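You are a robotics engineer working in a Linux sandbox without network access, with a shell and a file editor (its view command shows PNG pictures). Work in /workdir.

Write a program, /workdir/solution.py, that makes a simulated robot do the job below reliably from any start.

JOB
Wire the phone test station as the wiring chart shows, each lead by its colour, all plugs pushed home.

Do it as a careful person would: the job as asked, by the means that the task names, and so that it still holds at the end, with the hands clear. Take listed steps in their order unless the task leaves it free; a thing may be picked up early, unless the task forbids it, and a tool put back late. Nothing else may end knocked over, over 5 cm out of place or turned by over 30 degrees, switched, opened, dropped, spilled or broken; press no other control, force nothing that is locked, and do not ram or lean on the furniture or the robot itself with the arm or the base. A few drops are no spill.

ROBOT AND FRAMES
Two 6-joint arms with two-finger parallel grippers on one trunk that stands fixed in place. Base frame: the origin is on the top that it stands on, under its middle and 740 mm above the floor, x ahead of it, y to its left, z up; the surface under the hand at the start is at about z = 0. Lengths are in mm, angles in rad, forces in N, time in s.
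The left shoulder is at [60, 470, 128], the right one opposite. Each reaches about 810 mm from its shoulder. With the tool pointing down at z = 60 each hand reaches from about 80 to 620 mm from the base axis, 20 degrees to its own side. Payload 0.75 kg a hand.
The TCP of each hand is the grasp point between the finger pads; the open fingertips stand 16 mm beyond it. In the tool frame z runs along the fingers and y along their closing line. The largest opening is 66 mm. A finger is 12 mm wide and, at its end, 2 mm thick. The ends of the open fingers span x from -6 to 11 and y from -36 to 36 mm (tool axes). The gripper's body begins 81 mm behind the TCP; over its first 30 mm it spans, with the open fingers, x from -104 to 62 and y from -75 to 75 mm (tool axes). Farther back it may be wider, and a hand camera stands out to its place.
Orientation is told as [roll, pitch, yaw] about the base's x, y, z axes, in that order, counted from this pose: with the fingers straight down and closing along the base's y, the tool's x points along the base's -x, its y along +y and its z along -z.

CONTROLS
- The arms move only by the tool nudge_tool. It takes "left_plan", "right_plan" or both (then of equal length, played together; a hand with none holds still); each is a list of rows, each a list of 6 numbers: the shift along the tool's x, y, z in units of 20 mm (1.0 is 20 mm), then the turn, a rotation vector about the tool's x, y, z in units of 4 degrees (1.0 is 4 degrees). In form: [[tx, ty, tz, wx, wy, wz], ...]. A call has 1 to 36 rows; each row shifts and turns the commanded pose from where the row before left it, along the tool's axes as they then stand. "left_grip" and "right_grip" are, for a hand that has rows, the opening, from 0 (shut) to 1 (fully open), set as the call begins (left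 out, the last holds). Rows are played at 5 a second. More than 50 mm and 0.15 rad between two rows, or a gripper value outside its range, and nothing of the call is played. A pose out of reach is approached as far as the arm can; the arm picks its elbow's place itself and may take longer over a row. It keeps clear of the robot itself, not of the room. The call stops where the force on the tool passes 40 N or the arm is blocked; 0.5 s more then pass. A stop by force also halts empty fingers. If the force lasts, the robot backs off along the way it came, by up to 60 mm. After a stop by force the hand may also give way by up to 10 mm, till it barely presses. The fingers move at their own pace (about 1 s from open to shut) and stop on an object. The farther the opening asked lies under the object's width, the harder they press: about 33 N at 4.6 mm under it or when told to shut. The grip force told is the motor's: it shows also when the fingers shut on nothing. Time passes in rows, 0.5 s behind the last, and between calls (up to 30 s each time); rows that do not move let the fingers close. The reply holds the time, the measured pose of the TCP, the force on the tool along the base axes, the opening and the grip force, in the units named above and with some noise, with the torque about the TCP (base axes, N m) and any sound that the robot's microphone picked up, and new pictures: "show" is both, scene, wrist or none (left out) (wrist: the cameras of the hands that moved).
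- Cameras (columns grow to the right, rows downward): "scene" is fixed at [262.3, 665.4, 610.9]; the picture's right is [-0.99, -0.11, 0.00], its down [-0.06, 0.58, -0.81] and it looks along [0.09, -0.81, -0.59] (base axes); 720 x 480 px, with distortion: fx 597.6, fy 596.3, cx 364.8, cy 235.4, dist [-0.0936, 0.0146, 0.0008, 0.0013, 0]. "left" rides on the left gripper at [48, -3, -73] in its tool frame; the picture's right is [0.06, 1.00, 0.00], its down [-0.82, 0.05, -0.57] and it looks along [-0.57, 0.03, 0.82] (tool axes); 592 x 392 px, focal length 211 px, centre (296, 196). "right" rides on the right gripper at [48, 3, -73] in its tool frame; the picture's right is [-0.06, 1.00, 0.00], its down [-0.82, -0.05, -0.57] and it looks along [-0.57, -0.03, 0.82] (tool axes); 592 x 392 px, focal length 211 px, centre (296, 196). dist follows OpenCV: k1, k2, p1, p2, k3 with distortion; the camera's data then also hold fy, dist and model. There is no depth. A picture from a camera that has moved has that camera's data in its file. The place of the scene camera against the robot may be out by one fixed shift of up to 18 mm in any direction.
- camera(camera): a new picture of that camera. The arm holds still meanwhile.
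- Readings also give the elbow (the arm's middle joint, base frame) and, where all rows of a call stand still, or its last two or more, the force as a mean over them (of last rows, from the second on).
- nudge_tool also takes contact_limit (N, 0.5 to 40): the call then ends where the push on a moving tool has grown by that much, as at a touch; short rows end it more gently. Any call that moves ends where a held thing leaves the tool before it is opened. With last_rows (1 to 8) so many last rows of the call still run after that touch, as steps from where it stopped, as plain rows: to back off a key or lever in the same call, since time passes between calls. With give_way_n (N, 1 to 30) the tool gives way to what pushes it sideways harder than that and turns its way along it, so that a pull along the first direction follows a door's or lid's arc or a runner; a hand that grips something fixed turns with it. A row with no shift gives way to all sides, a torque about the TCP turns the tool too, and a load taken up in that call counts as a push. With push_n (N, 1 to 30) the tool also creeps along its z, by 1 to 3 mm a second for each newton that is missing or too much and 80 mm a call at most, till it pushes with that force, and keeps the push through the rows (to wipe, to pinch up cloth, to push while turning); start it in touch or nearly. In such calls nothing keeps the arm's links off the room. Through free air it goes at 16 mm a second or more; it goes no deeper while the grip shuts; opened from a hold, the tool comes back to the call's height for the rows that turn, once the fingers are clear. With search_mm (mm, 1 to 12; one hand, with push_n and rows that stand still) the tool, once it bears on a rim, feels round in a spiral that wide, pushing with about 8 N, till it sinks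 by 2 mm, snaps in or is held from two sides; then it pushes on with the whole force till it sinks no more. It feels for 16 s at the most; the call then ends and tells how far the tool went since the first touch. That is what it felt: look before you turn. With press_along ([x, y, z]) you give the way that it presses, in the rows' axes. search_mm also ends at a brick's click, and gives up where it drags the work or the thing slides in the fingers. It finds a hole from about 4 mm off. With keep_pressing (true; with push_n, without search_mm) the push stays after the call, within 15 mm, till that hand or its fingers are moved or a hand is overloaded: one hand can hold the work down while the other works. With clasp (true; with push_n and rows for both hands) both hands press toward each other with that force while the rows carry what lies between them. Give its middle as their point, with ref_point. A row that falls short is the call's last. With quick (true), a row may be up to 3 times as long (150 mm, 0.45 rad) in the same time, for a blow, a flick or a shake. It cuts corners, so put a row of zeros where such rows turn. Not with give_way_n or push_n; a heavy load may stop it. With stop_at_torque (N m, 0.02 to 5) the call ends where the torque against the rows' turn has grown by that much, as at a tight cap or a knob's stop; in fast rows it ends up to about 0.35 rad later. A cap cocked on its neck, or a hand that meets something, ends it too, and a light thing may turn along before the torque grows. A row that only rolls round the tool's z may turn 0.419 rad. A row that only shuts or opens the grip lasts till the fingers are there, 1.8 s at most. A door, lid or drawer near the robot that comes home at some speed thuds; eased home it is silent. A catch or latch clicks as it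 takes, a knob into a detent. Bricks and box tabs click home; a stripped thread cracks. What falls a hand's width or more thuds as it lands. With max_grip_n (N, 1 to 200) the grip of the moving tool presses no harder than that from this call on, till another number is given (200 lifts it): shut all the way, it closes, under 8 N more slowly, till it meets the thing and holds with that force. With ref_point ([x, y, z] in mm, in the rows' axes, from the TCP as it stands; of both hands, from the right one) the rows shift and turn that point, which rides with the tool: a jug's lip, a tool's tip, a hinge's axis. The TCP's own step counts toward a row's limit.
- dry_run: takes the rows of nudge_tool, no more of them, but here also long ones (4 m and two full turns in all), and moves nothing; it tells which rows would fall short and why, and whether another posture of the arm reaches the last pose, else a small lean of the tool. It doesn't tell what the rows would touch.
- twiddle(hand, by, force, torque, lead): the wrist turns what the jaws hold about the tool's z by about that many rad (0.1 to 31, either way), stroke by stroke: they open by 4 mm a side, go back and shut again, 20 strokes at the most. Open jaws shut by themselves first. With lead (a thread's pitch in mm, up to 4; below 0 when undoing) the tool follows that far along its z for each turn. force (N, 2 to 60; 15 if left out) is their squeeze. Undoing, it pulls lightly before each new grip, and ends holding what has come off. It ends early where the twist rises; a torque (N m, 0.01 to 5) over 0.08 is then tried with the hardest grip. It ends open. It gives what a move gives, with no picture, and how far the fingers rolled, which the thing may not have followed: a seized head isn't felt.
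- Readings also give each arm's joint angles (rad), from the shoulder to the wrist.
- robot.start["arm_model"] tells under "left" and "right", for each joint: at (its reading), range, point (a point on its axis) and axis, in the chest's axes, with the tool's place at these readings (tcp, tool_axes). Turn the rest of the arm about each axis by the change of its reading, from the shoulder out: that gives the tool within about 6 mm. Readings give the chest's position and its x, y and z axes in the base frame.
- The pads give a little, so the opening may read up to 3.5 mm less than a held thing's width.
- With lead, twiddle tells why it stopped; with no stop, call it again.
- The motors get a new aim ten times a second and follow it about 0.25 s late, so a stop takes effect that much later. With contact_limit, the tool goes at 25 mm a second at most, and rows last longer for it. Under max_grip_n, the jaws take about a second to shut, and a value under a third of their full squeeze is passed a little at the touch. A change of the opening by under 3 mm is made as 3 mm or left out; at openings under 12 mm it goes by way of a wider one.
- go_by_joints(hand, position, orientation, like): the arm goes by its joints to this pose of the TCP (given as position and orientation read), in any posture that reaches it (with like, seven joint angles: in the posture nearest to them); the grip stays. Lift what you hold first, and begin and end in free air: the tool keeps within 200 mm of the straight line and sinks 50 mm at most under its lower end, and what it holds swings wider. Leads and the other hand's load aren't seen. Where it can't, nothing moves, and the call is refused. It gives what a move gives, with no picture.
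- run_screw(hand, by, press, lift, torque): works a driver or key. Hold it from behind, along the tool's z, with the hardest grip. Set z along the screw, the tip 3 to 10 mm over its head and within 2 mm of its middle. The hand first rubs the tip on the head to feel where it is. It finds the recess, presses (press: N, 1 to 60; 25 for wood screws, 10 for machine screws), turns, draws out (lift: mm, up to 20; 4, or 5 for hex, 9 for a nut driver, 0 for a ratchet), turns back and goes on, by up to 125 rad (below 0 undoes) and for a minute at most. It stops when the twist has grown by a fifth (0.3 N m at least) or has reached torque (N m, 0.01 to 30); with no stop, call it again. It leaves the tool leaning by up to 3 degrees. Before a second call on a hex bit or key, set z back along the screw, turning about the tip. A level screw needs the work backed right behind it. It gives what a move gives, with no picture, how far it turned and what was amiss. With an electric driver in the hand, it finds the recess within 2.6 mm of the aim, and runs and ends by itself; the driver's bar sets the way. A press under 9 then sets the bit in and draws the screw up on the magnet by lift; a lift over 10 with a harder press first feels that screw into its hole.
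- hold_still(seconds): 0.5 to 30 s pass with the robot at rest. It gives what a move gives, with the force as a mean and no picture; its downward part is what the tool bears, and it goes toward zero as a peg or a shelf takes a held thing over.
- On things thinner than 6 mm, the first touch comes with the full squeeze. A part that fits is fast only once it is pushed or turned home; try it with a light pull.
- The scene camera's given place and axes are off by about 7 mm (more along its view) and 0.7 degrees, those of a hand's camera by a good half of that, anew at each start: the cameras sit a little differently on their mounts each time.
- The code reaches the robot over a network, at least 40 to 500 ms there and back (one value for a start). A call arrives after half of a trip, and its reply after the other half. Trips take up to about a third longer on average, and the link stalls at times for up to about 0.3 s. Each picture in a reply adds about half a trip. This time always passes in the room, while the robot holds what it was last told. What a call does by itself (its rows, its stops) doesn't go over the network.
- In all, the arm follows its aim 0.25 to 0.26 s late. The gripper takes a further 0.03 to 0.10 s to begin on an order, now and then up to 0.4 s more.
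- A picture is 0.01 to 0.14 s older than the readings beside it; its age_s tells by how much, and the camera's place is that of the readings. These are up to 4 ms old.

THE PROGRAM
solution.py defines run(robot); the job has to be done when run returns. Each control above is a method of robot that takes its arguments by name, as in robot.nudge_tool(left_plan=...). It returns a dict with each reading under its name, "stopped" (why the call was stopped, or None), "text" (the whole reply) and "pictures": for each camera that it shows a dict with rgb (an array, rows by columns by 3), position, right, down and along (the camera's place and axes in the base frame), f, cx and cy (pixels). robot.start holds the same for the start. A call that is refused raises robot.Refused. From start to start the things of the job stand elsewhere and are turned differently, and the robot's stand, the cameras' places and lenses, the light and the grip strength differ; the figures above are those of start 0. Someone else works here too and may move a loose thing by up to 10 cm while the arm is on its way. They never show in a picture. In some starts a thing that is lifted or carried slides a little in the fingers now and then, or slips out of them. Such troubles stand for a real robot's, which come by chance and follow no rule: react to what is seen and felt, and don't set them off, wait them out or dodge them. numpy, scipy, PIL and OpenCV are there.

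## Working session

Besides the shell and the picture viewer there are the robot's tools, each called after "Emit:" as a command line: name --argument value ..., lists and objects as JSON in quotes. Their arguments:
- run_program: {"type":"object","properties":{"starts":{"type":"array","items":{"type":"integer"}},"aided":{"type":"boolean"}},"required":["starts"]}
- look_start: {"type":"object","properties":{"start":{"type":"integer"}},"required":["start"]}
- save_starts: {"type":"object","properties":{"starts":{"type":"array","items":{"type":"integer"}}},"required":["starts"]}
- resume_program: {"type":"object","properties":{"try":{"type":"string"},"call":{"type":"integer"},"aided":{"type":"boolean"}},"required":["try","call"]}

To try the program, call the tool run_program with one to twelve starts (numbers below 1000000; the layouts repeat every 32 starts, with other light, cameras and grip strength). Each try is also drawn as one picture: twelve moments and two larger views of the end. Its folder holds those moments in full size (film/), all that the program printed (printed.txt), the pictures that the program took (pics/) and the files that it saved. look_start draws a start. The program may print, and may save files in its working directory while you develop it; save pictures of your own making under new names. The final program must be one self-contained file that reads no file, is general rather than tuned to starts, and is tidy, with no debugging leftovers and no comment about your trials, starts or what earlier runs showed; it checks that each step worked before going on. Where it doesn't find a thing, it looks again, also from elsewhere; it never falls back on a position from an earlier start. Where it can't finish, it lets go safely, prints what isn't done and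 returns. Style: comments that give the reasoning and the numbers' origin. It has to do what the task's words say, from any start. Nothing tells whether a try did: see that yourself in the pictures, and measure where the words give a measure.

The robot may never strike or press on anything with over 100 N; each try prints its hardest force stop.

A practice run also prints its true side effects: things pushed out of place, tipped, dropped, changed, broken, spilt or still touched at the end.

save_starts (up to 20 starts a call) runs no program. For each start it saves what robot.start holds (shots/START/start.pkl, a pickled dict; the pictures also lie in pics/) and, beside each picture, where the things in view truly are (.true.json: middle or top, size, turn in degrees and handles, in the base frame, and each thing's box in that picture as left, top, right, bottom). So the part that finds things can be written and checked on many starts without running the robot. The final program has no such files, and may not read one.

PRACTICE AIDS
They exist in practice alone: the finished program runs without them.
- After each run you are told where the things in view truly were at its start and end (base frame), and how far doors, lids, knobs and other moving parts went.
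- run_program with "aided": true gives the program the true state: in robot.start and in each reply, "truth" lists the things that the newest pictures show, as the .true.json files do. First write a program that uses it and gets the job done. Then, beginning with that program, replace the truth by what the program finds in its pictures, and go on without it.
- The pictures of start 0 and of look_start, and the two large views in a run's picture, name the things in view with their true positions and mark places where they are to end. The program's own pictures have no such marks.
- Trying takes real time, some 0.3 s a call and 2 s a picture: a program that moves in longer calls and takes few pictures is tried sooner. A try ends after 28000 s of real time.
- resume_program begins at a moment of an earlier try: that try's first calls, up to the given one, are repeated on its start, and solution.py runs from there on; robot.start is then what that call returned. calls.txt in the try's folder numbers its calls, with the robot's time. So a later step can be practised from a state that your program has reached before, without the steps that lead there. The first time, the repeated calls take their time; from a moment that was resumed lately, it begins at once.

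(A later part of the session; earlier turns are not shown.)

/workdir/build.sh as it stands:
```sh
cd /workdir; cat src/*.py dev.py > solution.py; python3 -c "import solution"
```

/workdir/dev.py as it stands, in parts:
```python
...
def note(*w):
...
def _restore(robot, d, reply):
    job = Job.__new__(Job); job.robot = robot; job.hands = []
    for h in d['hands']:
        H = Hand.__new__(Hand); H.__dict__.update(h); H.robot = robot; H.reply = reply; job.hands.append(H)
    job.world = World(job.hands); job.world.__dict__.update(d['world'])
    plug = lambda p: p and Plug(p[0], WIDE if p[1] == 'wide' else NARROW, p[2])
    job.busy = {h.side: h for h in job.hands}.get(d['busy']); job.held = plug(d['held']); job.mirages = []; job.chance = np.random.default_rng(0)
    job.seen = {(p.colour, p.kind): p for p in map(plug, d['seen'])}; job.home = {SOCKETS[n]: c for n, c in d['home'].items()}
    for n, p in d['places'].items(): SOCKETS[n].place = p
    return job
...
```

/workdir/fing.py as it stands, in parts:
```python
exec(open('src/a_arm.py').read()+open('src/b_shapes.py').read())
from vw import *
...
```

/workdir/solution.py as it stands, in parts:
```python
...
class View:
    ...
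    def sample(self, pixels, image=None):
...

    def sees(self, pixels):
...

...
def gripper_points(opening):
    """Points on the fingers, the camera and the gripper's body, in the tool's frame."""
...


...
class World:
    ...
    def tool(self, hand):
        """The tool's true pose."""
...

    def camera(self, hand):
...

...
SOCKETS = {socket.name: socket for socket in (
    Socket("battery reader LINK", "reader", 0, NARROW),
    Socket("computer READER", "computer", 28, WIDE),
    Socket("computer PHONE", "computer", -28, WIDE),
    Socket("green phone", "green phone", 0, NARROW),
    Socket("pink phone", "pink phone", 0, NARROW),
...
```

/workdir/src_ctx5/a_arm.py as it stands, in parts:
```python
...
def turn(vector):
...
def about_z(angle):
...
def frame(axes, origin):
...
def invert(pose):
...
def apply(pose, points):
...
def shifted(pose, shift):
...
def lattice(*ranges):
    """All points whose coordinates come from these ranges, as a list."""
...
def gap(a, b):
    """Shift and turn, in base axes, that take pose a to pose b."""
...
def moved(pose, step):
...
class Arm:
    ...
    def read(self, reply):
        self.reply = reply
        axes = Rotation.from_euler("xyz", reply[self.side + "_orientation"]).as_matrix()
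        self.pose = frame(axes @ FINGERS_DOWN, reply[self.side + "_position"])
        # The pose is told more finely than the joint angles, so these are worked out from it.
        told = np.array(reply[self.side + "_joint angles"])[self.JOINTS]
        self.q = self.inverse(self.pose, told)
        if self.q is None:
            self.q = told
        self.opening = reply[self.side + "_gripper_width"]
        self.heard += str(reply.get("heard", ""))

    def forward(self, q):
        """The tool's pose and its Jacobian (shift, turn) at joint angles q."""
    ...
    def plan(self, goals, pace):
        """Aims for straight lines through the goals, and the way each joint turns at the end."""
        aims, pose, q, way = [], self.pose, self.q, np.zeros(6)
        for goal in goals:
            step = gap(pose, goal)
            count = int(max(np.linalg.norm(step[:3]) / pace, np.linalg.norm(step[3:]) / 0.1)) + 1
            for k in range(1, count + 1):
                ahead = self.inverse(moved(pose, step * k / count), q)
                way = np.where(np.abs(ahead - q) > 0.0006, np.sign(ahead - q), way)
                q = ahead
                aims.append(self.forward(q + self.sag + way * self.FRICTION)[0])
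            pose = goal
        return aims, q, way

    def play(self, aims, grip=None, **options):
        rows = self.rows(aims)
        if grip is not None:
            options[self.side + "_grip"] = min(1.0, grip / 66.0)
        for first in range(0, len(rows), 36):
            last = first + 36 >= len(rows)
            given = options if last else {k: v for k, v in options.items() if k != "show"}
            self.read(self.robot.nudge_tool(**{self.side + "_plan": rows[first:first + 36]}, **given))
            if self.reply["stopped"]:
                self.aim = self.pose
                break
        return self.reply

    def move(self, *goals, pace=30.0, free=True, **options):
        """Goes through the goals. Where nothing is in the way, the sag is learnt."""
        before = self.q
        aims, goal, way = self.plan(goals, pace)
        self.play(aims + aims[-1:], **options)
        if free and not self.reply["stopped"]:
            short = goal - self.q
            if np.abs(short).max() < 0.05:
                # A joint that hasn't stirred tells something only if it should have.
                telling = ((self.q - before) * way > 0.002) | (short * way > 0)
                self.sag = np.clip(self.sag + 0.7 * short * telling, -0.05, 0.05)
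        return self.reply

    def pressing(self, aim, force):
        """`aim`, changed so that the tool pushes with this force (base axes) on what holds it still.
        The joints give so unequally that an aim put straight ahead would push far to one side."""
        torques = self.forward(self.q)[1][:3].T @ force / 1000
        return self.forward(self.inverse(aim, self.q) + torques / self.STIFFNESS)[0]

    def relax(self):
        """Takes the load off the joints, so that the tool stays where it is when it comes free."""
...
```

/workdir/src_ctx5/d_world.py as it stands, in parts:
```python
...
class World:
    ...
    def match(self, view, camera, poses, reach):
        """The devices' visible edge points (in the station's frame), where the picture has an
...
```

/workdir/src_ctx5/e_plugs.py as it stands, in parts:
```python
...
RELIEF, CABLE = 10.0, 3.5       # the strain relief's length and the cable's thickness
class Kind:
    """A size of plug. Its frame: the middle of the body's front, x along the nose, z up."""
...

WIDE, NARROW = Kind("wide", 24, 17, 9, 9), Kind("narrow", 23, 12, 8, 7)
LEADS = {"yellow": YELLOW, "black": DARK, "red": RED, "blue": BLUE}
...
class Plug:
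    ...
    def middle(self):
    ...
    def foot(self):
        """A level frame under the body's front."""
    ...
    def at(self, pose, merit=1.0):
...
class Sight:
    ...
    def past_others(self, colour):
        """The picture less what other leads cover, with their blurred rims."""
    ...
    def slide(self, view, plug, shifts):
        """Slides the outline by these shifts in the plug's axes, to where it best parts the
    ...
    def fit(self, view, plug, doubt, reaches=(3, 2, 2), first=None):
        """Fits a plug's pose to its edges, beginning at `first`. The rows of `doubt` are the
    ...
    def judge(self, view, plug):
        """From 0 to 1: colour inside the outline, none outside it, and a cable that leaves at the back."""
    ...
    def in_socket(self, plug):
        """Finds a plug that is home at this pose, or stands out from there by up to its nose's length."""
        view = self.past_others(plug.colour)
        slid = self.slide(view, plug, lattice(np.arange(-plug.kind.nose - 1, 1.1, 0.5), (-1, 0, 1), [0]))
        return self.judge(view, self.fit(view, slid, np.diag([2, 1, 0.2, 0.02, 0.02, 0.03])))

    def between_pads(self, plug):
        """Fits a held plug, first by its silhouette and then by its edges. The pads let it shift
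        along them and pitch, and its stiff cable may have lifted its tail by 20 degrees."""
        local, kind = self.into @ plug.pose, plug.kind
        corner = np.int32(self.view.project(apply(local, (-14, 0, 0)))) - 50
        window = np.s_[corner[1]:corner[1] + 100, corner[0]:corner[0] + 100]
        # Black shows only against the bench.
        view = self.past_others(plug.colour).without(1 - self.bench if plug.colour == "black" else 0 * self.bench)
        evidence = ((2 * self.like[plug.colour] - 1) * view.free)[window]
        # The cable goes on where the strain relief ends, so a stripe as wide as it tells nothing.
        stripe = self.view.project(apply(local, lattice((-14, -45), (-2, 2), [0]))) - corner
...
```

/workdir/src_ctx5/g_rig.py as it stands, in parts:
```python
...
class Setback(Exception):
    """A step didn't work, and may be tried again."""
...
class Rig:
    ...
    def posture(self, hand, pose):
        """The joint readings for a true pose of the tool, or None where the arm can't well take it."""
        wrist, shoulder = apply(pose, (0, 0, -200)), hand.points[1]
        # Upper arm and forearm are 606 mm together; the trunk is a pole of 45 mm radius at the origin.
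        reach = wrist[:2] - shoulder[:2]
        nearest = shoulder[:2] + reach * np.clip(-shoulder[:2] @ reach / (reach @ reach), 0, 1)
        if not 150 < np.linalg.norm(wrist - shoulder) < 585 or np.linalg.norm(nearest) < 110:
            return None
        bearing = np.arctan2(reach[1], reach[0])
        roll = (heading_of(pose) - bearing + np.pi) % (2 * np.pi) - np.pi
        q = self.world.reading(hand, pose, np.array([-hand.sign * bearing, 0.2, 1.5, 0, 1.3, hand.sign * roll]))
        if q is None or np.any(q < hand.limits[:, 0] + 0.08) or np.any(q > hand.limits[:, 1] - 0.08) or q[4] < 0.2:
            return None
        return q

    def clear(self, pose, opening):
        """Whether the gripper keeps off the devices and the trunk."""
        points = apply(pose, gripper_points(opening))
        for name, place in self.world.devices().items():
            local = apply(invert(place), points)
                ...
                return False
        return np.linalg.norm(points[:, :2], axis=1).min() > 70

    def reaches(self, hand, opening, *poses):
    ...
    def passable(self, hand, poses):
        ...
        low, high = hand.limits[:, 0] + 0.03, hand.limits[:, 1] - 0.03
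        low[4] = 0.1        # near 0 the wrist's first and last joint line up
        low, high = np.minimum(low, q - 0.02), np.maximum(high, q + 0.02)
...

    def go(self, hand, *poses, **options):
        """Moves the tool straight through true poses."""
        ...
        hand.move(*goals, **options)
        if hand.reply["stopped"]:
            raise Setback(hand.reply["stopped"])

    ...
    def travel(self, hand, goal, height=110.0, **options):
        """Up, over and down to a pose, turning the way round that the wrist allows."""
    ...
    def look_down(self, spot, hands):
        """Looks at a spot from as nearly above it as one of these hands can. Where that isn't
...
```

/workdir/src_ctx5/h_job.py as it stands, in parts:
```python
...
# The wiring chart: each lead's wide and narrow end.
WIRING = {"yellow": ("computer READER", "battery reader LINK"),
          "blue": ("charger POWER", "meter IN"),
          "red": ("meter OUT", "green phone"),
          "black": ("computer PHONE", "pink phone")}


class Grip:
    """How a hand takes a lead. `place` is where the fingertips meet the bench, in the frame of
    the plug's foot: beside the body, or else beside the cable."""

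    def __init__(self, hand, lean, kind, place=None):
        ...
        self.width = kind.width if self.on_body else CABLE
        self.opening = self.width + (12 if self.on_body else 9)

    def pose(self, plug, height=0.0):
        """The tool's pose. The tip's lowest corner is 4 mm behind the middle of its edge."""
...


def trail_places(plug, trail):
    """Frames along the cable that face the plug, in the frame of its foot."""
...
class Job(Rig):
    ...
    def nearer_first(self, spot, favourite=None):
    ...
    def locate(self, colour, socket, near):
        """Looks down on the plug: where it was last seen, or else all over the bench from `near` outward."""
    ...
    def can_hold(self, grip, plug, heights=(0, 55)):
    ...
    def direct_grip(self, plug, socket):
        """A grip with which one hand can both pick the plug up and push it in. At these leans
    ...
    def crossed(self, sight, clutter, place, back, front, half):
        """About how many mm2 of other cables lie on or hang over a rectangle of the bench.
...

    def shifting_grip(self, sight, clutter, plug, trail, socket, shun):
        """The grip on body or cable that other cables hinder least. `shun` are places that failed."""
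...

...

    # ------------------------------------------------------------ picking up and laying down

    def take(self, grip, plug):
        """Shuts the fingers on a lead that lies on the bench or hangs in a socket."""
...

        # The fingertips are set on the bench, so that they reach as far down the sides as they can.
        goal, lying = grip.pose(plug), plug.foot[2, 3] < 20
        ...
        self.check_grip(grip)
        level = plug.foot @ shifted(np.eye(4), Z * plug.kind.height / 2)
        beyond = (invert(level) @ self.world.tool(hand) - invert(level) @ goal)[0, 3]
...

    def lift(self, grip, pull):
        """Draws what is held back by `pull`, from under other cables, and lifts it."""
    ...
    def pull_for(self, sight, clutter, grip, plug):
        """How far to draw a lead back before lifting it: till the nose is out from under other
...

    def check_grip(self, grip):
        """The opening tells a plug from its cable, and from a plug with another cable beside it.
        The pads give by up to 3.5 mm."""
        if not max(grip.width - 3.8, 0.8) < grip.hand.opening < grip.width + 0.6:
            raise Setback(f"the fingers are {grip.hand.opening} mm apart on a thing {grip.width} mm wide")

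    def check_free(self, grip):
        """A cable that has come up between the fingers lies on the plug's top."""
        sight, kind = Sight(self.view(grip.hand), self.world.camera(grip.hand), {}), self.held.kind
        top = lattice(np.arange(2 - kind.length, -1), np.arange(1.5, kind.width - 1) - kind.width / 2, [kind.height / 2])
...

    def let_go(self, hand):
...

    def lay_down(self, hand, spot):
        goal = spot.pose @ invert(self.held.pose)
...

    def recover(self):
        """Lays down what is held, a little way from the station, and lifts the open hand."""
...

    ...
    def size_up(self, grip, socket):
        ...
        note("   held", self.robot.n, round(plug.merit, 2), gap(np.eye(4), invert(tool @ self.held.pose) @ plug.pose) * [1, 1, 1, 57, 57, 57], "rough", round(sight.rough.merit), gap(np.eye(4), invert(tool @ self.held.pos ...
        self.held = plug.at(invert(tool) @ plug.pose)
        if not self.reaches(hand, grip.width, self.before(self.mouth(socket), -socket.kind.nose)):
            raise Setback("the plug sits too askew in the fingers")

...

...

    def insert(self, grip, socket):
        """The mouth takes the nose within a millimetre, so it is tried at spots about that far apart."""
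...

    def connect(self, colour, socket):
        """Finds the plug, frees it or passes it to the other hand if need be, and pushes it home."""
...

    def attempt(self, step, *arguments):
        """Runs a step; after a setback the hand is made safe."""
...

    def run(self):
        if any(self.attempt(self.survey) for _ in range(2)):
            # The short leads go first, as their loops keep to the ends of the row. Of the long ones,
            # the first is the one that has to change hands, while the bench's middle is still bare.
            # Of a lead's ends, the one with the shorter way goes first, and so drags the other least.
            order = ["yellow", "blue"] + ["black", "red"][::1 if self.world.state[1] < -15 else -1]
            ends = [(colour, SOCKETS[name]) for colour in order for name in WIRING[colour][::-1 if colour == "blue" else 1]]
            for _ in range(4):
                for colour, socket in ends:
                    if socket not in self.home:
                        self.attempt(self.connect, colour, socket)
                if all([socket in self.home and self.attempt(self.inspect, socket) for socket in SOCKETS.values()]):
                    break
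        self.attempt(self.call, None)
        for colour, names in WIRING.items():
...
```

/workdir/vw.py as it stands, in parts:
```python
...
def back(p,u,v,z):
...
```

```bash
cd /workdir && python3 - <<'E'
import re
def sub(path, old, new, n=1):
    s=open(path).read(); assert s.count(old)==n,(path,old,s.count(old)); open(path,'w').write(s.replace(old,new))
a='src/a_arm.py'
sub(a,'''        self.opening = reply[self.side + "_gripper_width"]
''','''        self.opening = reply[self.side + "_gripper_width"]
        self.force = np.array(reply.get(self.side + "_mean force") or reply[self.side + "_contact_force"])
        self.halted = reply["stopped"] or next((key for key in reply if "out of reach" in key), None)
''')
sub(a,'''                way = np.where(np.abs(ahead - q) > 0.0006, np.sign(ahead - q), way)
                q = ahead
                aims.append(self.forward(q + self.sag + way * self.FRICTION)[0])
''','''                way = np.where(np.abs(ahead - q) > 0.0006, np.sign(ahead - q), way)
                # Where the wrist has to swing far for a short step, it gets more rows for that.
                for q in np.linspace(q, ahead, int(np.abs(ahead - q).max() / 0.2) + 2)[1:]:
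                    aims.append(self.forward(q + self.sag + way * self.FRICTION)[0])
''')
sub(a,'''            if self.reply["stopped"]:
                self.aim = self.pose
                break
        return self.reply
''','''            if self.halted:
                # A stop sets the aim to where the arm is; out of reach, it stays where the arm could get.
                self.aim = self.pose if self.reply["stopped"] else self.forward(self.q + self.sag)[0]
                break
''')
sub(a,'''        if free and not self.reply["stopped"]:
            short''','''        if free and not self.halted and np.linalg.norm(self.force) < 6:
            short''')
sub(a,'''-0.05, 0.05)
        return self.reply
''','''-0.05, 0.05)
''')
g='src/g_rig.py'
sub(g,"or q[4] < 0.2:","or q[4] < 0.3:")
sub(g,"low[4] = 0.1 ","low[4] = 0.2 ")
sub(g,'''        if hand.reply["stopped"]:
            raise Setback(hand.reply["stopped"])''','''        if hand.halted:
            raise Setback(hand.halted)''')
sub(g,'''"""Whether the gripper keeps off the devices and the trunk."""''','''"""Whether the gripper keeps off the devices and the trunk, and its body off the bench."""''')
sub(g,'''        return np.linalg.norm(points[:, :2], axis=1).min() > 70''','''        body = gripper_points(opening)[:, 2] < -45
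        return np.linalg.norm(points[:, :2], axis=1).min() > 70 and points[body, 2].min() > 10''')
e='src/e_plugs.py'
sub(e,'Kind("wide", 24, 17, 9, 9)','Kind("wide", 24, 16.5, 9, 9)')
sub(e,'''        """Finds a plug that is home at this pose, or stands out from there by up to its nose's length."""
        view = self.past_others(plug.colour)
        slid = self.slide(view, plug, lattice(np.arange(-plug.kind.nose - 1, 1.1, 0.5), (-1, 0, 1), [0]))
        return self.judge(view, self.fit(view, slid, np.diag([2, 1, 0.2, 0.02, 0.02, 0.03])))
''','''        """Finds a plug that is home at this pose, or stands out from there by up to its nose's length.
        A tug from the side may have left it some 10 degrees askew."""
        view, shifts = self.past_others(plug.colour), lattice(np.arange(-plug.kind.nose - 1, 1.1, 0.5), (-1, 0, 1), [0])
        slid = max((self.slide(view, plug.at(plug.pose @ frame(about_z(yaw), (0, 0, 0))), shifts)
                    for yaw in np.linspace(-0.2, 0.2, 5)), key=lambda plug: plug.merit)
        return self.judge(view, self.fit(view, slid, np.diag([2, 1, 0.2, 0.02, 0.02, 0.05])))

    def share(self, plug):
        """How much of the place of a plug's top has its colour, as far as other leads leave it bare."""
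        kind, view = plug.kind, self.past_others(plug.colour)
        top = lattice(np.arange(-kind.length, -3), np.arange(2, kind.width - 1) - kind.width / 2, [kind.height / 2])
        pixels = self.pixels(apply(plug.pose, top))
        seen = view.sees(pixels)
        return view.sample(pixels, self.like[plug.colour])[seen].mean() if seen.mean() > 0.3 else None
''')

h='src/h_job.py'
s=open(h).read()
def cut(s,a,b,new):
    i=s.index(a); j=s.index(b,i) if b else len(s); return s[:i]+new+s[j:]
s=cut(s,"    def shifting_grip","    # ------------------------------------------------------------ picking up",'''    def shifting_grip(self, sight, clutter, plug, trail, toward, shun):
        """The grip that other cables hinder least. `shun` are places that failed. One on the cable
        is the last resort, as it twists the lead."""
        options = []
        for place in [None] + trail_places(plug, trail)[1:]:
            grip = Grip(None, 0, plug.kind, place)
            spot = plug.foot @ grip.place
            cost = self.crossed(sight, clutter, spot, -8, 9, grip.opening / 2 + 1.5) \\
                + 0.2 * self.crossed(sight, clutter, spot, -14, 14, grip.opening / 2 + 7) \\
                + 0.1 * np.linalg.norm(grip.place[:2, 3]) + 80 * sum(np.linalg.norm(spot[:2, 3] - old) < 14 for old in shun)
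            options.append((cost + (0 if grip.on_body else 110), place))
        hands = sorted(self.hands, key=lambda hand: -(plug.middle[1] + toward / 2) * hand.sign)
        for cost, place in sorted(options, key=lambda option: option[0]):
            for hand in hands:
                for lean in (0.3, 0.1, 0.5, -0.1) if place is None else (0.05, 0.25, -0.15, 0.45):
                    grip = Grip(hand, lean, plug.kind, place)
                    if self.can_hold(grip, plug):
                        note("   shift grip", hand.side, lean, grip.place[:2, 3].round(), round(cost, 1), len(trail))
                        return grip
        raise Setback("no hand can take the lead where it lies")

    def free_spot(self, sight, grip, plug, socket, limit):
        """Where to lay the plug down, clear of cables, so that it can be taken to its socket.
        If this hand can reach that far, it is to the right of `limit`."""
        mouth = self.mouth(socket)[:3, 3]
        spots = lattice(mouth[0] - np.arange(70, 260, 15), np.arange(-435, 391, 15), (0, -0.4, 0.4, -0.8, 0.8))
        costs = (np.linalg.norm(spots[:, :2] - plug.pose[:2, 3], axis=1) + 50 * np.abs(spots[:, 2])
                 + np.linalg.norm(spots[:, :2] - (mouth - 110 * X)[:2], axis=1)) / 2 + 1e4 * (spots[:, 1] > limit)
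        for other in (SOCKETS[name] for name in WIRING[plug.colour] if name != socket.name):
            apart = spots[:, :2] - self.mouth(other)[:2, 3]
            if other in self.home:
                # The cable is 380 mm long, and needs some of that to bend.
                costs += 1e6 * (np.linalg.norm(apart, axis=1) > 250)
            else:
                # Before that socket the lead's other end is going to hang.
                costs += 150 * (np.abs(apart[:, 1]) < 45)
        spots, costs = spots[costs < 1e6], costs[costs < 1e6]
        places = [plug.at(frame(about_z(heading), (x, y, plug.kind.height / 2))) for x, y, heading in spots]

        def best(costs):
            stopgap = None
            for k in np.argsort(costs):
                if stopgap and costs[k] > 1e4 and stopgap.pose[1, 3] <= limit:
                    break
                if self.can_hold(grip, places[k]):
                    # The plug won't come to rest quite where it is put.
                    if all(self.direct_grip(places[k].at(shifted(places[k].pose, Y * aside)), socket) for aside in (-15, 15)):
                        return places[k]
                    stopgap = stopgap or places[k]
            if stopgap is None:
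                raise Setback("there is no room to lay the plug down")
            return stopgap

        spot = best(costs)
        if np.linalg.norm(spot.middle - plug.middle) > 60 and not self.held:
            sight = self.look_down(spot.middle, [grip.hand]) or sight
        area = lattice(np.arange(-54, 22, 3), np.arange(-33, 34, 3), [5])
        weights = np.minimum(1, np.exp((14 - np.hypot(area[:, 1], np.maximum(np.abs(area[:, 0] + 12) - 14, 0))) / 8))
        points = np.array([apply(place.pose, area * [1, 1, 0]) for place in places])
        doubt = np.where(np.linalg.norm(points - sight.camera[:3, 3], axis=-1) < 290,
                         0.15 * (1 - sight.read(sight.bench, points)), 0.15)
        return best(costs + 10 * (sight.read(sight.clutter(), points) + doubt) @ weights)

''')
s=cut(s,"        # The fingertips are set on the bench","        level = plug.foot",'''        # The fingertips are set on the bench, so that they reach as far down the sides as they can;
        # but lightly, or they couldn't slide shut.
        goal, lying = grip.pose(plug), plug.foot[2, 3] < 20
        self.go(hand, grip.pose(plug, -0.5), pace=6, free=False)
        for _ in range(3 * lying):
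            high, load = self.world.tool(hand)[2, 3] - goal[2, 3], hand.force[2]
            note("   down", gap(goal, self.world.tool(hand))[:3], hand.force)
            if load > 7:
                hand.play([hand.pressing(hand.aim, Z * (load - 3))] * 3)
            elif load < 2.5 and high > -1.5:
                hand.play([shifted(hand.aim, -Z * np.clip(high, 1, 2.5))] * 3)
            else:
                break
        hand.play([hand.aim] * 5, grip=0)
        note("   shut", self.robot.n, hand.opening, gap(goal, self.world.tool(hand))[:3], hand.force)
        if grip.on_body and hand.opening < 1:
            self.mirages.append(plug)
        # The opening tells a plug, even one that is tilted or on its side, from a cable, and from a plug with one beside it.
        low, high = (plug.kind.height - 2, plug.kind.width + 1.5) if grip.on_body else (0.8, CABLE + 0.6)
        if hand.halted or not low < hand.opening < high:
            raise Setback(f"the fingers are {hand.opening} mm apart on a thing {grip.width} mm wide")
        grip.shut = hand.opening
''')
s=cut(s,"    def check_grip","    def check_free",'''    def check_grip(self, grip):
        if grip.hand.opening < max(0.8, grip.shut - 2.5):
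            raise Setback("the plug has slipped out of the fingers")

    def askew(self, grip):
        """Whether the pads fail to lie flat on the plug's sides. They give by some 0.6 mm."""
        return abs(grip.hand.opening + 0.6 - grip.width) > 0.7

''')
s=cut(s,"    def lay_down","    def recover",'''    def lay_down(self, grip, spot):
        hand, goal = grip.hand, spot.pose @ invert(self.held.pose)
        self.travel(hand, shifted(goal, 15 * Z), 85)
        self.check_grip(grip)
        goals = [shifted(goal, Z)]
        if grip.on_body and hand.opening < spot.kind.height + 1.5:
            # It stands on its side. Tipped by 40 degrees it falls flat, either face up, which is all
            # the same to the sockets. Its cable may resist one of the two ways.
            tipped = [spot.pose @ frame(turn(X * roll), 9 * Z) @ invert(self.held.pose) for roll in self.chance.permutation([-0.7, 0.7])]
            goals = [pose for pose in tipped if self.reaches(hand, 20, pose)] + goals
        self.go(hand, goals[0], pace=7, free=False)
        self.let_go(hand)
        self.seen[spot.colour, spot.kind] = spot

''')
s=cut(s,"    def press","    def insert",'''    def push(self, hand, rest, mouth, force):
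        """Pushes along the socket's axis; `rest` is the aim at which the tool wouldn't press."""
        hand.play([hand.pressing(rest, mouth[:3, 0] * force * share) for share in (0.85, 0.93, 1, 1)])
        note("      push", force, self.tip(mouth), hand.force, hand.heard, hand.halted and hand.halted[:60])

    def press(self, hand, mouth):
        """Pushes the plug in, ever harder while the mouth holds its nose from the sides. Tells
        whether it has snapped home; if not, the hand draws back."""
        inward, nose, hand.heard = mouth[:3, 0], self.held.kind.nose, ""
        first = self.tip(mouth)
        touch = shifted(hand.aim, inward * max(0, -0.5 - first[0]))
        hand.play([touch] * 2 + [hand.pressing(touch, inward * force) for force in (1, 2, 3, 4, 5, 6, 6)])
        loaded = self.tip(mouth)
        note("      load", self.robot.n, loaded, hand.force, hand.halted)
        # Pushed round in a circle, a nose that has missed the mouth slides away on the front.
        hand.play([hand.pressing(touch, mouth[:3, :3] @ (6, 3.5 * np.cos(angle), 3.5 * np.sin(angle)))
                   for angle in np.linspace(0, 2 * np.pi, 13)] + [hand.pressing(touch, 6 * inward)] * 2)
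        note("      wiggle", self.tip(mouth), hand.force, hand.halted)
        for force in (9, 13, 17, 21, 25, 29):
            tip = self.tip(mouth)
            rest = shifted(touch, inward * max(0, tip[0] - max(first[0], -0.5)))
            if "snap" in hand.heard:
                # The snap comes up to a millimetre before the end of the way.
                self.push(hand, rest, mouth, min(max(force + 2, 19), 29))
                break
            if tip[0] > nose + 2.5 or np.hypot(*tip[1:]) > 3 or np.hypot(*(tip - loaded)[1:]) > 1.7:
                break
            self.push(hand, rest, mouth, force)
        hand.relax()
        note("   press", self.robot.n, hand.heard, self.tip(mouth), hand.force)
        if "snap" in hand.heard:
            return True
        for _ in range(2):
            self.go(hand, shifted(self.world.tool(hand), -inward * (14 + max(0, self.tip(mouth)[0]))), pace=6, free=False)
            if self.tip(mouth)[0] < -6:
                return False
        # The socket holds the plug against a pull. How deep it sits is looked at later.
        hand.relax()
        return True

''')
s=cut(s,"    def connect","    def attempt",'''    def connect(self, colour, socket, limit=np.inf):
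        """Finds the plug, frees it or passes it to the other hand if need be, and pushes it home.
        Where the socket is to the left of `limit`, the plug is only laid to the right of that."""
        mouth, shun = self.mouth(socket)[:3, 3], []
        near, parking = mouth - 110 * X, mouth[1] > limit
        for _ in range(8):
            grip = None
            try:
                sight, plug = self.locate(colour, socket, near)
                if plug is None or parking and plug.middle[1] < limit + 12:
                    self.seen.update({(colour, socket.kind): plug} if plug else {})
                    return
                near, trail = plug.middle, sight.trail(plug)
                clutter = sight.clutter(plug, trail)
                grip = None if parking else self.direct_grip(plug, socket)
                note(self.robot.n, colour, socket.name, plug.middle[:2].round(), round(np.degrees(plug.heading)), "merit", round(plug.merit, 2), "crossed", round(self.crossed(sight, clutter, plug.foot, -plug.kind.length - 3, plug.kind.nose, plug.kind.width / 2 + 7)), grip and (grip.hand.side, grip.lean), "PARK %d" % limit if parking else "")
                spot = None
                if not grip or any(np.linalg.norm((plug.foot @ grip.place)[:2, 3] - old) < 14 for old in shun):
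                    grip = self.shifting_grip(sight, clutter, plug, trail, min(mouth[1], limit), shun)
                    spot = self.free_spot(sight, grip, plug, socket, limit)
                    note("   spot", spot.middle[:2].round(), round(np.degrees(spot.heading)))
                pull = self.pull_for(sight, clutter, grip, plug)
                note("   pull", round(pull))
                self.take(grip, plug)
                self.lift(grip, pull)
                if spot is None and not self.askew(grip):
                    return self.insert(grip, socket)
                self.lay_down(grip, spot or self.free_spot(sight, grip, plug, socket, limit))
            except Setback as setback:
                note("SETBACK", self.robot.n, setback)
                if self.held:
                    near = (self.world.tool(self.busy) @ self.held.pose)[:3, 3]
                elif grip:
                    shun.append((plug.foot @ grip.place)[:2, 3])
                self.recover()

    def pass_over(self, upper, lower):
        """Takes both ends of one lead across another one that lies to its right, before either end
        of that is moved. Else the two would link, and the one could draw the other's plugs out."""
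        socket = SOCKETS[WIRING[lower][1]]
        plug = self.locate(lower, socket, self.mouth(SOCKETS[WIRING[upper][1]])[:3, 3] * [1, 0.3, 1] - 110 * X)[1]
        if plug:
            self.seen[lower, NARROW] = plug
        limit = min((plug.middle[1] - 35 for (colour, _), plug in self.seen.items() if colour == lower), default=np.inf)
        note("pass", upper, lower, round(limit))
        # The narrow end lies on the right. Going first, it leaves the lead untwisted.
        for name in WIRING[upper][::-1]:
            self.connect(upper, SOCKETS[name], limit)

    def inspect(self, socket):
        """Looks whether a plug is still home, as work on other leads may have tugged at it.
        One that stands out is pushed again. Tells whether all was well."""
        colour, plugs, shares = self.home[socket], [], []
        for shift in ((0, 0, 0), (-25, 25, 0), (-25, -25, 0)):
            spot = apply(self.mouth(socket), -12 * X)
            sight = self.look_down(spot + shift, self.nearer_first(spot))
            seated = Plug(colour, socket.kind, self.mouth(socket))
            plug = sight.in_socket(seated)
            out = -apply(invert(seated.pose), plug.pose[:3, 3])[0]
            note("inspect", self.robot.n, socket.name, round(plug.merit, 2), round(out, 1), round(np.degrees(plug.heading)), sight.share(seated), self.world.fit)
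            if plug.merit > 0.4 and out < 2:
                return True
            plugs.append(plug)
            shares.append(sight.share(seated))
        plug = max(plugs, key=lambda plug: plug.merit)
        if plug.merit < 0.4:
            if all(share is None or share > 0.6 for share in shares):
                return True
            del self.home[socket]
            return False
        grip = self.direct_grip(plug, socket)
        if grip:
            self.take(grip, plug)
            rest = grip.hand.aim
            for force in (8, 16, 22, 27):
                self.push(grip.hand, rest, self.mouth(socket), force)
            grip.hand.relax()
            self.let_go(grip.hand)
        return False

''')
s=cut(s,"    def run(self)","        self.attempt(self.call, None)",'''    def run(self):
        if any(self.attempt(self.survey) for _ in range(2)):
            # The leads lie black, yellow, blue, red from the left, and end up yellow, black, red, blue.
            self.attempt(self.pass_over, "blue", "red")
            self.attempt(self.connect, "red", SOCKETS["meter OUT"])
            self.attempt(self.pass_over, "black", "yellow")
            for _ in range(4):
                for colour, names in WIRING.items():
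                    for socket in (SOCKETS[name] for name in names):
                        if socket not in self.home:
                            self.attempt(self.connect, colour, socket)
                if all([socket in self.home and self.attempt(self.inspect, socket) for socket in SOCKETS.values()]):
                    break
''')
s=cut(s,"WIRING = {","\n\nclass Grip",'''WIRING = {"yellow": ("computer READER", "battery reader LINK"),
          "black": ("computer PHONE", "pink phone"),
          "red": ("meter OUT", "green phone"),
          "blue": ("charger POWER", "meter IN")}
''')
s=s.replace('''        self.held = plug.at(invert(tool) @ plug.pose)
        if not self.reaches''','''        if plug.merit < 0.5 or self.askew(grip):
            raise Setback("the plug doesn't sit well in the fingers")
        self.held = plug.at(invert(tool) @ plug.pose)
        if not self.reaches''')
s=s.replace('''        self.opening = self.width + (12 if self.on_body else 9)
''','''        self.opening = self.width + (12 if self.on_body else 9)
        self.shut = None        # the opening once the fingers have hold
''')
open(h,'w').write(s)
E
sed -i 's/H.reply = reply; job.hands.append(H)/H.reply = reply; H.__dict__.setdefault("halted", None); job.hands.append(H)/' dev.py
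sh build.sh; grep -n 'reply\["stopped"\]' src/*.py; python3 -m pyflakes solution.py 2>&1 | head
```

```text
src/a_arm.py:106:        self.halted = reply["stopped"] or next((key for key in reply if "out of reach" in key), None)
src/a_arm.py:170:                self.aim = self.pose if self.reply["stopped"] else self.forward(self.q + self.sag)[0]
python3.13: No module named pyflakes
```

```bash
cd /workdir && python3 - <<'E'
s=open('src/h_job.py').read()
s=s.replace("self.mouth(SOCKETS[WIRING[upper][1]])[:3, 3] * [1, 0.3, 1] - 110 * X)[1]","self.mouth(SOCKETS[WIRING[upper][1]])[:3, 3] - 110 * X)[1]")
open('src/h_job.py','w').write(s)
E
sh build.sh
```

```text
(no output)
```

Emit:
run_program --starts '[0,2,3,4,9,11]' --aided true

```text
start 0: the program ran to its end; ended at 746 s after 339 calls; force stops 0; side effects: none; picture: runs/021_start0/film.png
truly, at the start (base frame, mm): yellow test lead middle [218.0, 50.0, 2.0]; wide yellow plug middle [338.0, 67.0, 5.0], turned -99.0 degrees; narrow yellow plug middle [327.0, -2.0, 4.0], turned -99.0 degrees; black test lead middle [280.0, 153.0, 2.0]; wide black plug middle [391.0, 204.0, 5.0], turned -82.0 degrees; narrow black plug middle [399.0, 134.0, 4.0], turned -82.0 degrees; red test lead middle [145.0, -144.0, 3.0]; wide red plug middle [260.0, -106.0, 5.0], turned -88.0 degrees; narrow red plug middle [261.0, -176.0, 5.0], turned -88.0 degrees; blue test lead middle [291.0, -171.0, 2.0]; wide blue plug middle [375.0, -82.0, 5.0], turned -60.0 degrees; narrow blue plug middle [408.0, -144.0, 4.0], turned -60.0 degrees; wiring chart middle [644.0, -98.0, 162.0], turned -98.0 degrees
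truly, at the end (base frame, mm): yellow test lead middle [325.0, 192.0, 20.0]; wide yellow plug middle [430.0, 148.0, 39.0], turned -90.0 degrees; narrow yellow plug middle [429.0, 235.0, 39.0], turned -90.0 degrees; black test lead middle [324.0, -4.0, 20.0]; wide black plug middle [430.0, 92.0, 40.0], turned -90.0 degrees; narrow black plug middle [429.0, -100.0, 40.0], turned -91.0 degrees; red test lead middle [344.0, -97.0, 26.0]; wide red plug middle [430.0, -190.0, 40.0], turned -92.0 degrees; narrow red plug middle [429.0, 0.0, 41.0], turned -90.0 degrees; blue test lead middle [327.0, -261.0, 21.0]; wide blue plug middle [430.0, -315.0, 39.0], turned -91.0 degrees; narrow blue plug middle [429.0, -240.0, 41.0], turned -86.0 degrees
home 8 calls 339

start 2: the program ran to its end; ended at 592 s after 306 calls; force stops 0; side effects: none; picture: runs/021_start2/film.png
truly, at the start (base frame, mm): yellow test lead middle [181.0, 147.0, 2.0]; wide yellow plug middle [302.0, 162.0, 5.0], turned -100.0 degrees; narrow yellow plug middle [288.0, 93.0, 4.0], turned -100.0 degrees; black test lead middle [168.0, 281.0, 2.0]; wide black plug middle [288.0, 299.0, 5.0], turned -98.0 degrees; narrow black plug middle [277.0, 230.0, 4.0], turned -98.0 degrees; red test lead middle [129.0, -288.0, 2.0]; wide red plug middle [203.0, -192.0, 5.0], turned -55.0 degrees; narrow red plug middle [243.0, -250.0, 4.0], turned -55.0 degrees; blue test lead middle [185.0, -17.0, 2.0]; wide blue plug middle [297.0, 31.0, 5.0], turned -84.0 degrees; narrow blue plug middle [303.0, -39.0, 4.0], turned -84.0 degrees; wiring chart middle [540.0, -53.0, 162.0], turned -96.0 degrees; yellow cloth middle [282.0, 623.0, 25.0], its own corners [[323.0, 511.0, 3.0],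 [307.0, 619.0, 11.0], [169.0, 698.0, 3.0], [367.0, 687.0, 3.0]], 27% lying open
truly, at the end (base frame, mm): yellow test lead middle [226.0, 237.0, 20.0]; wide yellow plug middle [330.0, 198.0, 40.0], turned -90.0 degrees; narrow yellow plug middle [329.0, 285.0, 39.0], turned -90.0 degrees; black test lead middle [223.0, 47.0, 19.0]; wide black plug middle [330.0, 142.0, 39.0], turned -90.0 degrees; narrow black plug middle [329.0, -50.0, 39.0], turned -92.0 degrees; red test lead middle [244.0, -48.0, 23.0]; wide red plug middle [330.0, -141.0, 39.0], turned -92.0 degrees; narrow red plug middle [329.0, 50.0, 39.0], turned -90.0 degrees; blue test lead middle [225.0, -222.0, 19.0]; wide blue plug middle [330.0, -265.0, 39.0], turned -91.0 degrees; narrow blue plug middle [329.0, -189.0, 39.0], turned -90.0 degrees; yellow cloth middle [282.0, 623.0, 25.0], its own corners [[323.0, 511.0, 3.0], [307.0, 619.0, 11.0], [169.0, 698.0, 3.0], [367.0, 687.0, 3.0]], 27% lying open
home 8 calls 306

start 3: the program ran to its end; ended at 697 s after 361 calls; force stops 0; side effects: none; picture: runs/021_start3/film.png
truly, at the start (base frame, mm): yellow test lead middle [97.0, 99.0, 2.0]; wide yellow plug middle [202.0, 161.0, 5.0], turned -76.0 degrees; narrow yellow plug middle [217.0, 92.0, 4.0], turned -76.0 degrees; black test lead middle [159.0, 314.0, 2.0]; wide black plug middle [279.0, 335.0, 5.0], turned -97.0 degrees; narrow black plug middle [269.0, 265.0, 4.0], turned -97.0 degrees; red test lead middle [107.0, -234.0, 2.0]; wide red plug middle [216.0, -181.0, 5.0], turned -81.0 degrees; narrow red plug middle [226.0, -250.0, 4.0], turned -81.0 degrees; blue test lead middle [151.0, -72.0, 2.0]; wide blue plug middle [271.0, -52.0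, 5.0], turned -97.0 degrees; narrow blue plug middle [261.0, -121.0, 4.0], turned -97.0 degrees; wiring chart middle [533.0, 94.0, 162.0], turned -91.0 degrees
truly, at the end (base frame, mm): yellow test lead middle [226.0, 243.0, 22.0]; wide yellow plug middle [330.0, 198.0, 40.0], turned -90.0 degrees; narrow yellow plug middle [329.0, 285.0, 40.0], turned -90.0 degrees; black test lead middle [222.0, 45.0, 19.0]; wide black plug middle [328.0, 141.0, 40.0], turned -87.0 degrees; narrow black plug middle [329.0, -50.0, 40.0], turned -90.0 degrees; red test lead middle [243.0, -50.0, 23.0]; wide red plug middle [330.0, -141.0, 40.0], turned -92.0 degrees; narrow red plug middle [328.0, 48.0, 38.0], turned -84.0 degrees; blue test lead middle [225.0, -232.0, 23.0]; wide blue plug middle [330.0, -265.0, 40.0], turned -90.0 degrees; narrow blue plug middle [329.0, -189.0, 40.0], turned -90.0 degrees; yellow cloth middle [282.0, 623.0, 25.0], its own corners [[323.0, 511.0, 3.0], [307.0, 619.0, 11.0], [169.0, 698.0, 3.0], [367.0, 687.0, 3.0]], 27% lying open; wiring chart middle [533.0, 94.0, 162.0], turned -91.0 degrees
home 8 calls 361

start 4: the program ran to its end; ended at 586 s after 290 calls; force stops 0; side effects: none; picture: runs/021_start4/film.png
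truly, at the start (base frame, mm): yellow test lead middle [147.0, 99.0, 2.0]; wide yellow plug middle [266.0, 124.0, 5.0], turned -95.0 degrees; narrow yellow plug middle [258.0, 55.0, 4.0], turned -95.0 degrees; black test lead middle [173.0, 273.0, 2.0]; wide black plug middle [287.0, 316.0, 5.0], turned -86.0 degrees; narrow black plug middle [290.0, 246.0, 4.0], turned -86.0 degrees; red test lead middle [168.0, -203.0, 2.0]; wide red plug middle [285.0, -171.0, 5.0], turned -92.0 degrees; narrow red plug middle [282.0, -241.0, 4.0], turned -92.0 degrees; blue test lead middle [78.0, 83.0, 3.0]; wide blue plug middle [199.0, 82.0, 5.0], turned -108.0 degrees; narrow blue plug middle [177.0, 14.0, 4.0], turned -105.0 degrees; wiring chart middle [575.0, 80.0, 162.0], turned -92.0 degrees
truly, at the end (base frame, mm): yellow test lead middle [225.0, 242.0, 20.0]; wide yellow plug middle [330.0, 198.0, 39.0], turned -91.0 degrees; narrow yellow plug middle [329.0, 285.0, 39.0], turned -90.0 degrees; black test lead middle [224.0, 47.0, 19.0]; wide black plug middle [330.0, 142.0, 39.0], turned -90.0 degrees; narrow black plug middle [329.0, -50.0, 40.0], turned -90.0 degrees; red test lead middle [244.0, -48.0, 26.0]; wide red plug middle [330.0, -141.0, 40.0], turned -91.0 degrees; narrow red plug middle [329.0, 50.0, 41.0], turned -90.0 degrees; blue test lead middle [226.0, -213.0, 21.0]; wide blue plug middle [330.0, -265.0, 40.0], turned -90.0 degrees; narrow blue plug middle [329.0, -189.0, 40.0], turned -90.0 degrees; yellow cloth middle [281.0, 623.0, 25.0], its own corners [[323.0, 511.0, 3.0], [307.0, 619.0, 11.0], [169.0, 698.0, 3.0], [367.0, 687.0, 3.0]], 27% lying open
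home 8 calls 290

start 9: the program ran to its end; ended at 601 s after 265 calls; force stops 0; side effects: none; picture: runs/021_start9/film.png
truly, at the start (base frame, mm): yellow test lead middle [127.0, 196.0, 2.0]; wide yellow plug middle [247.0, 178.0, 5.0], turned -115.0 degrees; narrow yellow plug middle [216.0, 116.0, 4.0], turned -115.0 degrees; black test lead middle [144.0, 282.0, 2.0]; wide black plug middle [263.0, 306.0, 5.0], turned -95.0 degrees; narrow black plug middle [255.0, 237.0, 4.0], turned -95.0 degrees; red test lead middle [182.0, -106.0, 2.0]; wide red plug middle [299.0, -75.0, 5.0], turned -92.0 degrees; narrow red plug middle [296.0, -144.0, 4.0], turned -92.0 degrees; blue test lead middle [182.0, 72.0, 2.0]; wide blue plug middle [303.0, 98.0, 5.0], turned -97.0 degrees; narrow blue plug middle [293.0, 29.0, 4.0], turned -97.0 degrees; yellow cloth middle [282.0, 673.0, 25.0], its own corners [[323.0, 561.0, 3.0], [307.0, 669.0, 11.0], [169.0, 748.0, 3.0], [367.0, 737.0, 3.0]], 27% lying open; wiring chart middle [550.0, 128.0, 162.0], turned -88.0 degrees
truly, at the end (base frame, mm): yellow test lead middle [226.0, 297.0, 21.0]; wide yellow plug middle [330.0, 248.0, 39.0], turned -91.0 degrees; narrow yellow plug middle [329.0, 335.0, 40.0], turned -90.0 degrees; black test lead middle [224.0, 95.0, 19.0]; wide black plug middle [330.0, 192.0, 39.0], turned -90.0 degrees; narrow black plug middle [329.0, 0.0, 40.0], turned -90.0 degrees; red test lead middle [245.0, 4.0, 24.0]; wide red plug middle [330.0, -91.0, 40.0], turned -91.0 degrees; narrow red plug middle [329.0, 100.0, 40.0], turned -90.0 degrees; blue test lead middle [225.0, -181.0, 20.0]; wide blue plug middle [330.0, -215.0, 40.0], turned -90.0 degrees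; narrow blue plug middle [329.0, -139.0, 40.0], turned -90.0 degrees; wiring chart middle [550.0, 128.0, 162.0], turned -88.0 degrees
home 8 calls 265

start 11: the program ran to its end; ended at 1278 s after 562 calls; force stops 1, the hardest at 54 N; side effects: none; picture: runs/021_start11/film.png
truly, at the start (base frame, mm): yellow test lead middle [181.0, 160.0, 2.0]; wide yellow plug middle [297.0, 125.0, 5.0], turned -123.0 degrees; narrow yellow plug middle [258.0, 67.0, 4.0], turned -124.0 degrees; black test lead middle [135.0, 269.0, 2.0]; wide black plug middle [254.0, 295.0, 5.0], turned -94.0 degrees; narrow black plug middle [247.0, 225.0, 4.0], turned -94.0 degrees; red test lead middle [118.0, -177.0, 3.0]; wide red plug middle [236.0, -167.0, 5.0], turned -99.0 degrees; narrow red plug middle [229.0, -229.0, 4.0], turned -102.0 degrees; blue test lead middle [127.0, -91.0, 4.0]; wide blue plug middle [224.0, -19.0, 5.0], turned -69.0 degrees; narrow blue plug middle [248.0, -84.0, 4.0], turned -71.0 degrees; wiring chart middle [534.0, 56.0, 162.0], turned -90.0 degrees
truly, at the end (base frame, mm): yellow test lead middle [225.0, 241.0, 20.0]; wide yellow plug middle [330.0, 198.0, 39.0], turned -91.0 degrees; narrow yellow plug middle [329.0, 285.0, 39.0], turned -90.0 degrees; black test lead middle [224.0, 46.0, 19.0]; wide black plug middle [330.0, 142.0, 40.0], turned -88.0 degrees; narrow black plug middle [329.0, -50.0, 40.0], turned -90.0 degrees; red test lead middle [245.0, -60.0, 22.0]; wide red plug middle [330.0, -140.0, 39.0], turned -94.0 degrees; narrow red plug middle [329.0, 49.0, 40.0], turned -87.0 degrees; blue test lead middle [248.0, -170.0, 20.0]; wide blue plug middle [330.0, -265.0, 39.0], turned 89.0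 degrees; narrow blue plug middle [328.0, -192.0, 40.0], turned 100.0 degrees; yellow cloth middle [282.0, 623.0, 25.0], its own corners [[323.0, 511.0, 3.0], [307.0, 619.0, 11.0], [169.0, 698.0, 3.0], [367.0, 687.0, 3.0]], 27% lying open
home 8 calls 562
```

```bash
cd /workdir && cp -r src src_run021 && cat > sm.py <<'E'
import sys,glob,re,collections
# sm.py RUN [starts]: one line per pick, setbacks, odd inspections
run=int(sys.argv[1])
for d in sorted(glob.glob(f'runs/{run:03d}_start*'),key=lambda d:int(d.split('start')[1])):
    s=d.split('start')[1]
    if len(sys.argv)>2 and s not in sys.argv[2:]: continue
    out=[];pecks=0
    for l in open(d+'/notes.txt'):
        w=l.split()
        if re.match(r'\d+ (yellow|black|red|blue)',l):
            m=re.search(r'crossed (\d+)',l)
            out.append(f"\n {w[0]} {'K' if w[1]=='black' else w[1][0].upper()}>{w[3] if w[3] not in('phone','reader') else w[2]} c{m.group(1)}"+(' P' if 'PARK' in l else ''))
        elif l.startswith('   shift grip'): out.append(' shift' + ('' if '[-10.' in l else '-CABLE'))
        elif l.startswith('   press'): out.append(' +' if 'snap' in l else ' -')
        elif l.startswith('   shut') and not(abs(float(w[2])-15.85)<.5 or abs(float(w[2])-11.4)<.5): out.append(' w'+w[2])
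        elif l.startswith('SETBACK'): out.append(' !'+' '.join(w[1:9]))
        elif l.startswith('inspect'):
            m=re.search(r'(\d\.\d+) (-?\d+\.\d) (-?\d+)',l)
            if float(m.group(1))<.6 or float(m.group(2))>1.4 or abs(int(m.group(3)))>3: out.append('\n I '+' '.join(w[1:2])+' '+(w[3] if w[3] not in('phone','reader') else w[2])+' '+m.group(0))
    t=''.join(out).split('\n')
    print('==',s,'|'.join(t))
E
python3 sm.py 21
```

```text
== 0 | 9 B>IN c0 +| 35 B>POWER c0 +| 63 R>OUT c0 +| 95 K>pink c0 shift| 112 K>pink c0 +| 139 K>PHONE c0 P shift| 154 Y>READER c0 +| 179 Y>battery c0 +| 203 K>PHONE c0 +| 246 R>green c189 - - - !296 the plug doesn't sit well in the| 300 R>green c0 +| I 332 PHONE 0.55 0.3 0| I 337 IN 0.9 1.3 4| I 338 POWER 0.85 1.8 -1
== 2 | 13 B>IN c0 P shift| 29 B>POWER c0 P shift| 45 R>OUT c0 !57 the plug sits too askew in the| 61 R>OUT c0 +| 88 K>pink c2 +| 113 K>PHONE c1 P shift| 129 Y>READER c0 +| 150 Y>battery c0 +| 175 K>PHONE c1 +| 199 R>green c0 +| 221 B>POWER c4 !227 right hand out of reach, approached as| 230 B>POWER c4 shift| 248 B>POWER c0 +| 275 B>IN c0 +| I 305 POWER 0.83 1.9 0
== 3 | 14 B>IN c0 P shift| 30 B>POWER c0 P shift| 46 R>OUT c0 +| 81 K>pink c9 +| 110 K>PHONE c6 P shift| 126 Y>READER c0 +| 149 Y>battery c4 +| 172 K>PHONE c5 - -| 214 R>green c76 - - -| 273 B>POWER c0 +| 300 B>IN c0 +| I 327 PHONE 0.77 2.9 4| I 328 PHONE 0.62 2.0 3| I 329 green 0.99 4.4 6| I 330 green 1.0 4.2 5| I 331 green 0.99 4.2 7| I 350 POWER 0.83 1.8 1| I 354 PHONE 0.7 0.5 4| I 355 green 1.0 1.7 6| I 360 POWER 0.82 1.8 0
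== 4 | 13 B>IN c0 P shift| 33 B>POWER c39 P shift| 51 R>OUT c0 +| 76 K>pink c0 +| 99 K>PHONE c0 P shift| 114 Y>READER c0 +| 138 Y>battery c9 +| 165 K>PHONE c0 +| 189 R>green c0 - +| 232 B>POWER c0 +| 257 B>IN c0 +| I 289 POWER 0.87 1.9 0
== 9 | 9 B>IN c0 P shift| 24 B>POWER c26 +| 50 R>OUT c0 +| 75 K>pink c0 +| 101 K>PHONE c0 P shift| 116 Y>READER c0 +| 141 Y>battery c0 +| 166 K>PHONE c0 +| 193 R>green c0 shift| 209 R>green c0 +| 231 B>IN c0 +| I 264 POWER 0.9 1.5 0
== 11 | 11 B>IN c0 P shift| 27 B>POWER c0 P shift| 44 R>OUT c68 +| 75 K>pink c0 +| 102 K>PHONE c0 P shift| 117 K>PHONE c89 P shift| 133 Y>READER c0 +| 158 Y>battery c0 +| 185 K>PHONE c0 +| 228 B>POWER c142 !240 the plug doesn't sit well in the| 244 B>POWER c46 !255 the plug doesn't sit well in the| 259 B>POWER c19 !268 the plug doesn't sit well in the| 272 B>POWER c6 +| 297 B>IN c3 !301 the plug isn't between the fingers| 304 B>IN c21 shift| 320 B>IN c0 +| I 354 POWER 0.0 6.4 -4| I 355 POWER 0.0 1.0 -6| I 356 POWER 0.0 5.1 -5| 373 R>green c0 +| 403 B>POWER c267 !408 stopped in row 3 (right hand): the| 411 B>POWER c121 shift-CABLE w2.3| 425 B>POWER c0 +| I 457 OUT 0.9 5.3 -10| I 458 OUT 0.84 4.5 -11| I 459 OUT 0.9 4.7 -9| I 474 IN 0.89 4.4 15| I 475 IN 0.84 3.8 14| I 476 IN 0.83 3.9 15| I 491 POWER 0.88 1.6 0| I 499 OUT 0.92 3.8 -6| I 500 OUT 0.86 3.2 -7| I 501 OUT 0.88 3.4 -5| I 517 IN 0.89 2.7 13| I 518 IN 0.84 2.2 12| I 519 IN 0.81 2.3 13| I 534 POWER 0.89 1.6 0| I 542 OUT 0.92 2.2 -4| I 543 OUT 0.87 1.4 -4| I 544 IN 0.86 2.5 12| I 545 IN 0.8 2.1 11| I 546 IN 0.84 2.1 12| I 561 POWER 0.88 1.6 -1
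```

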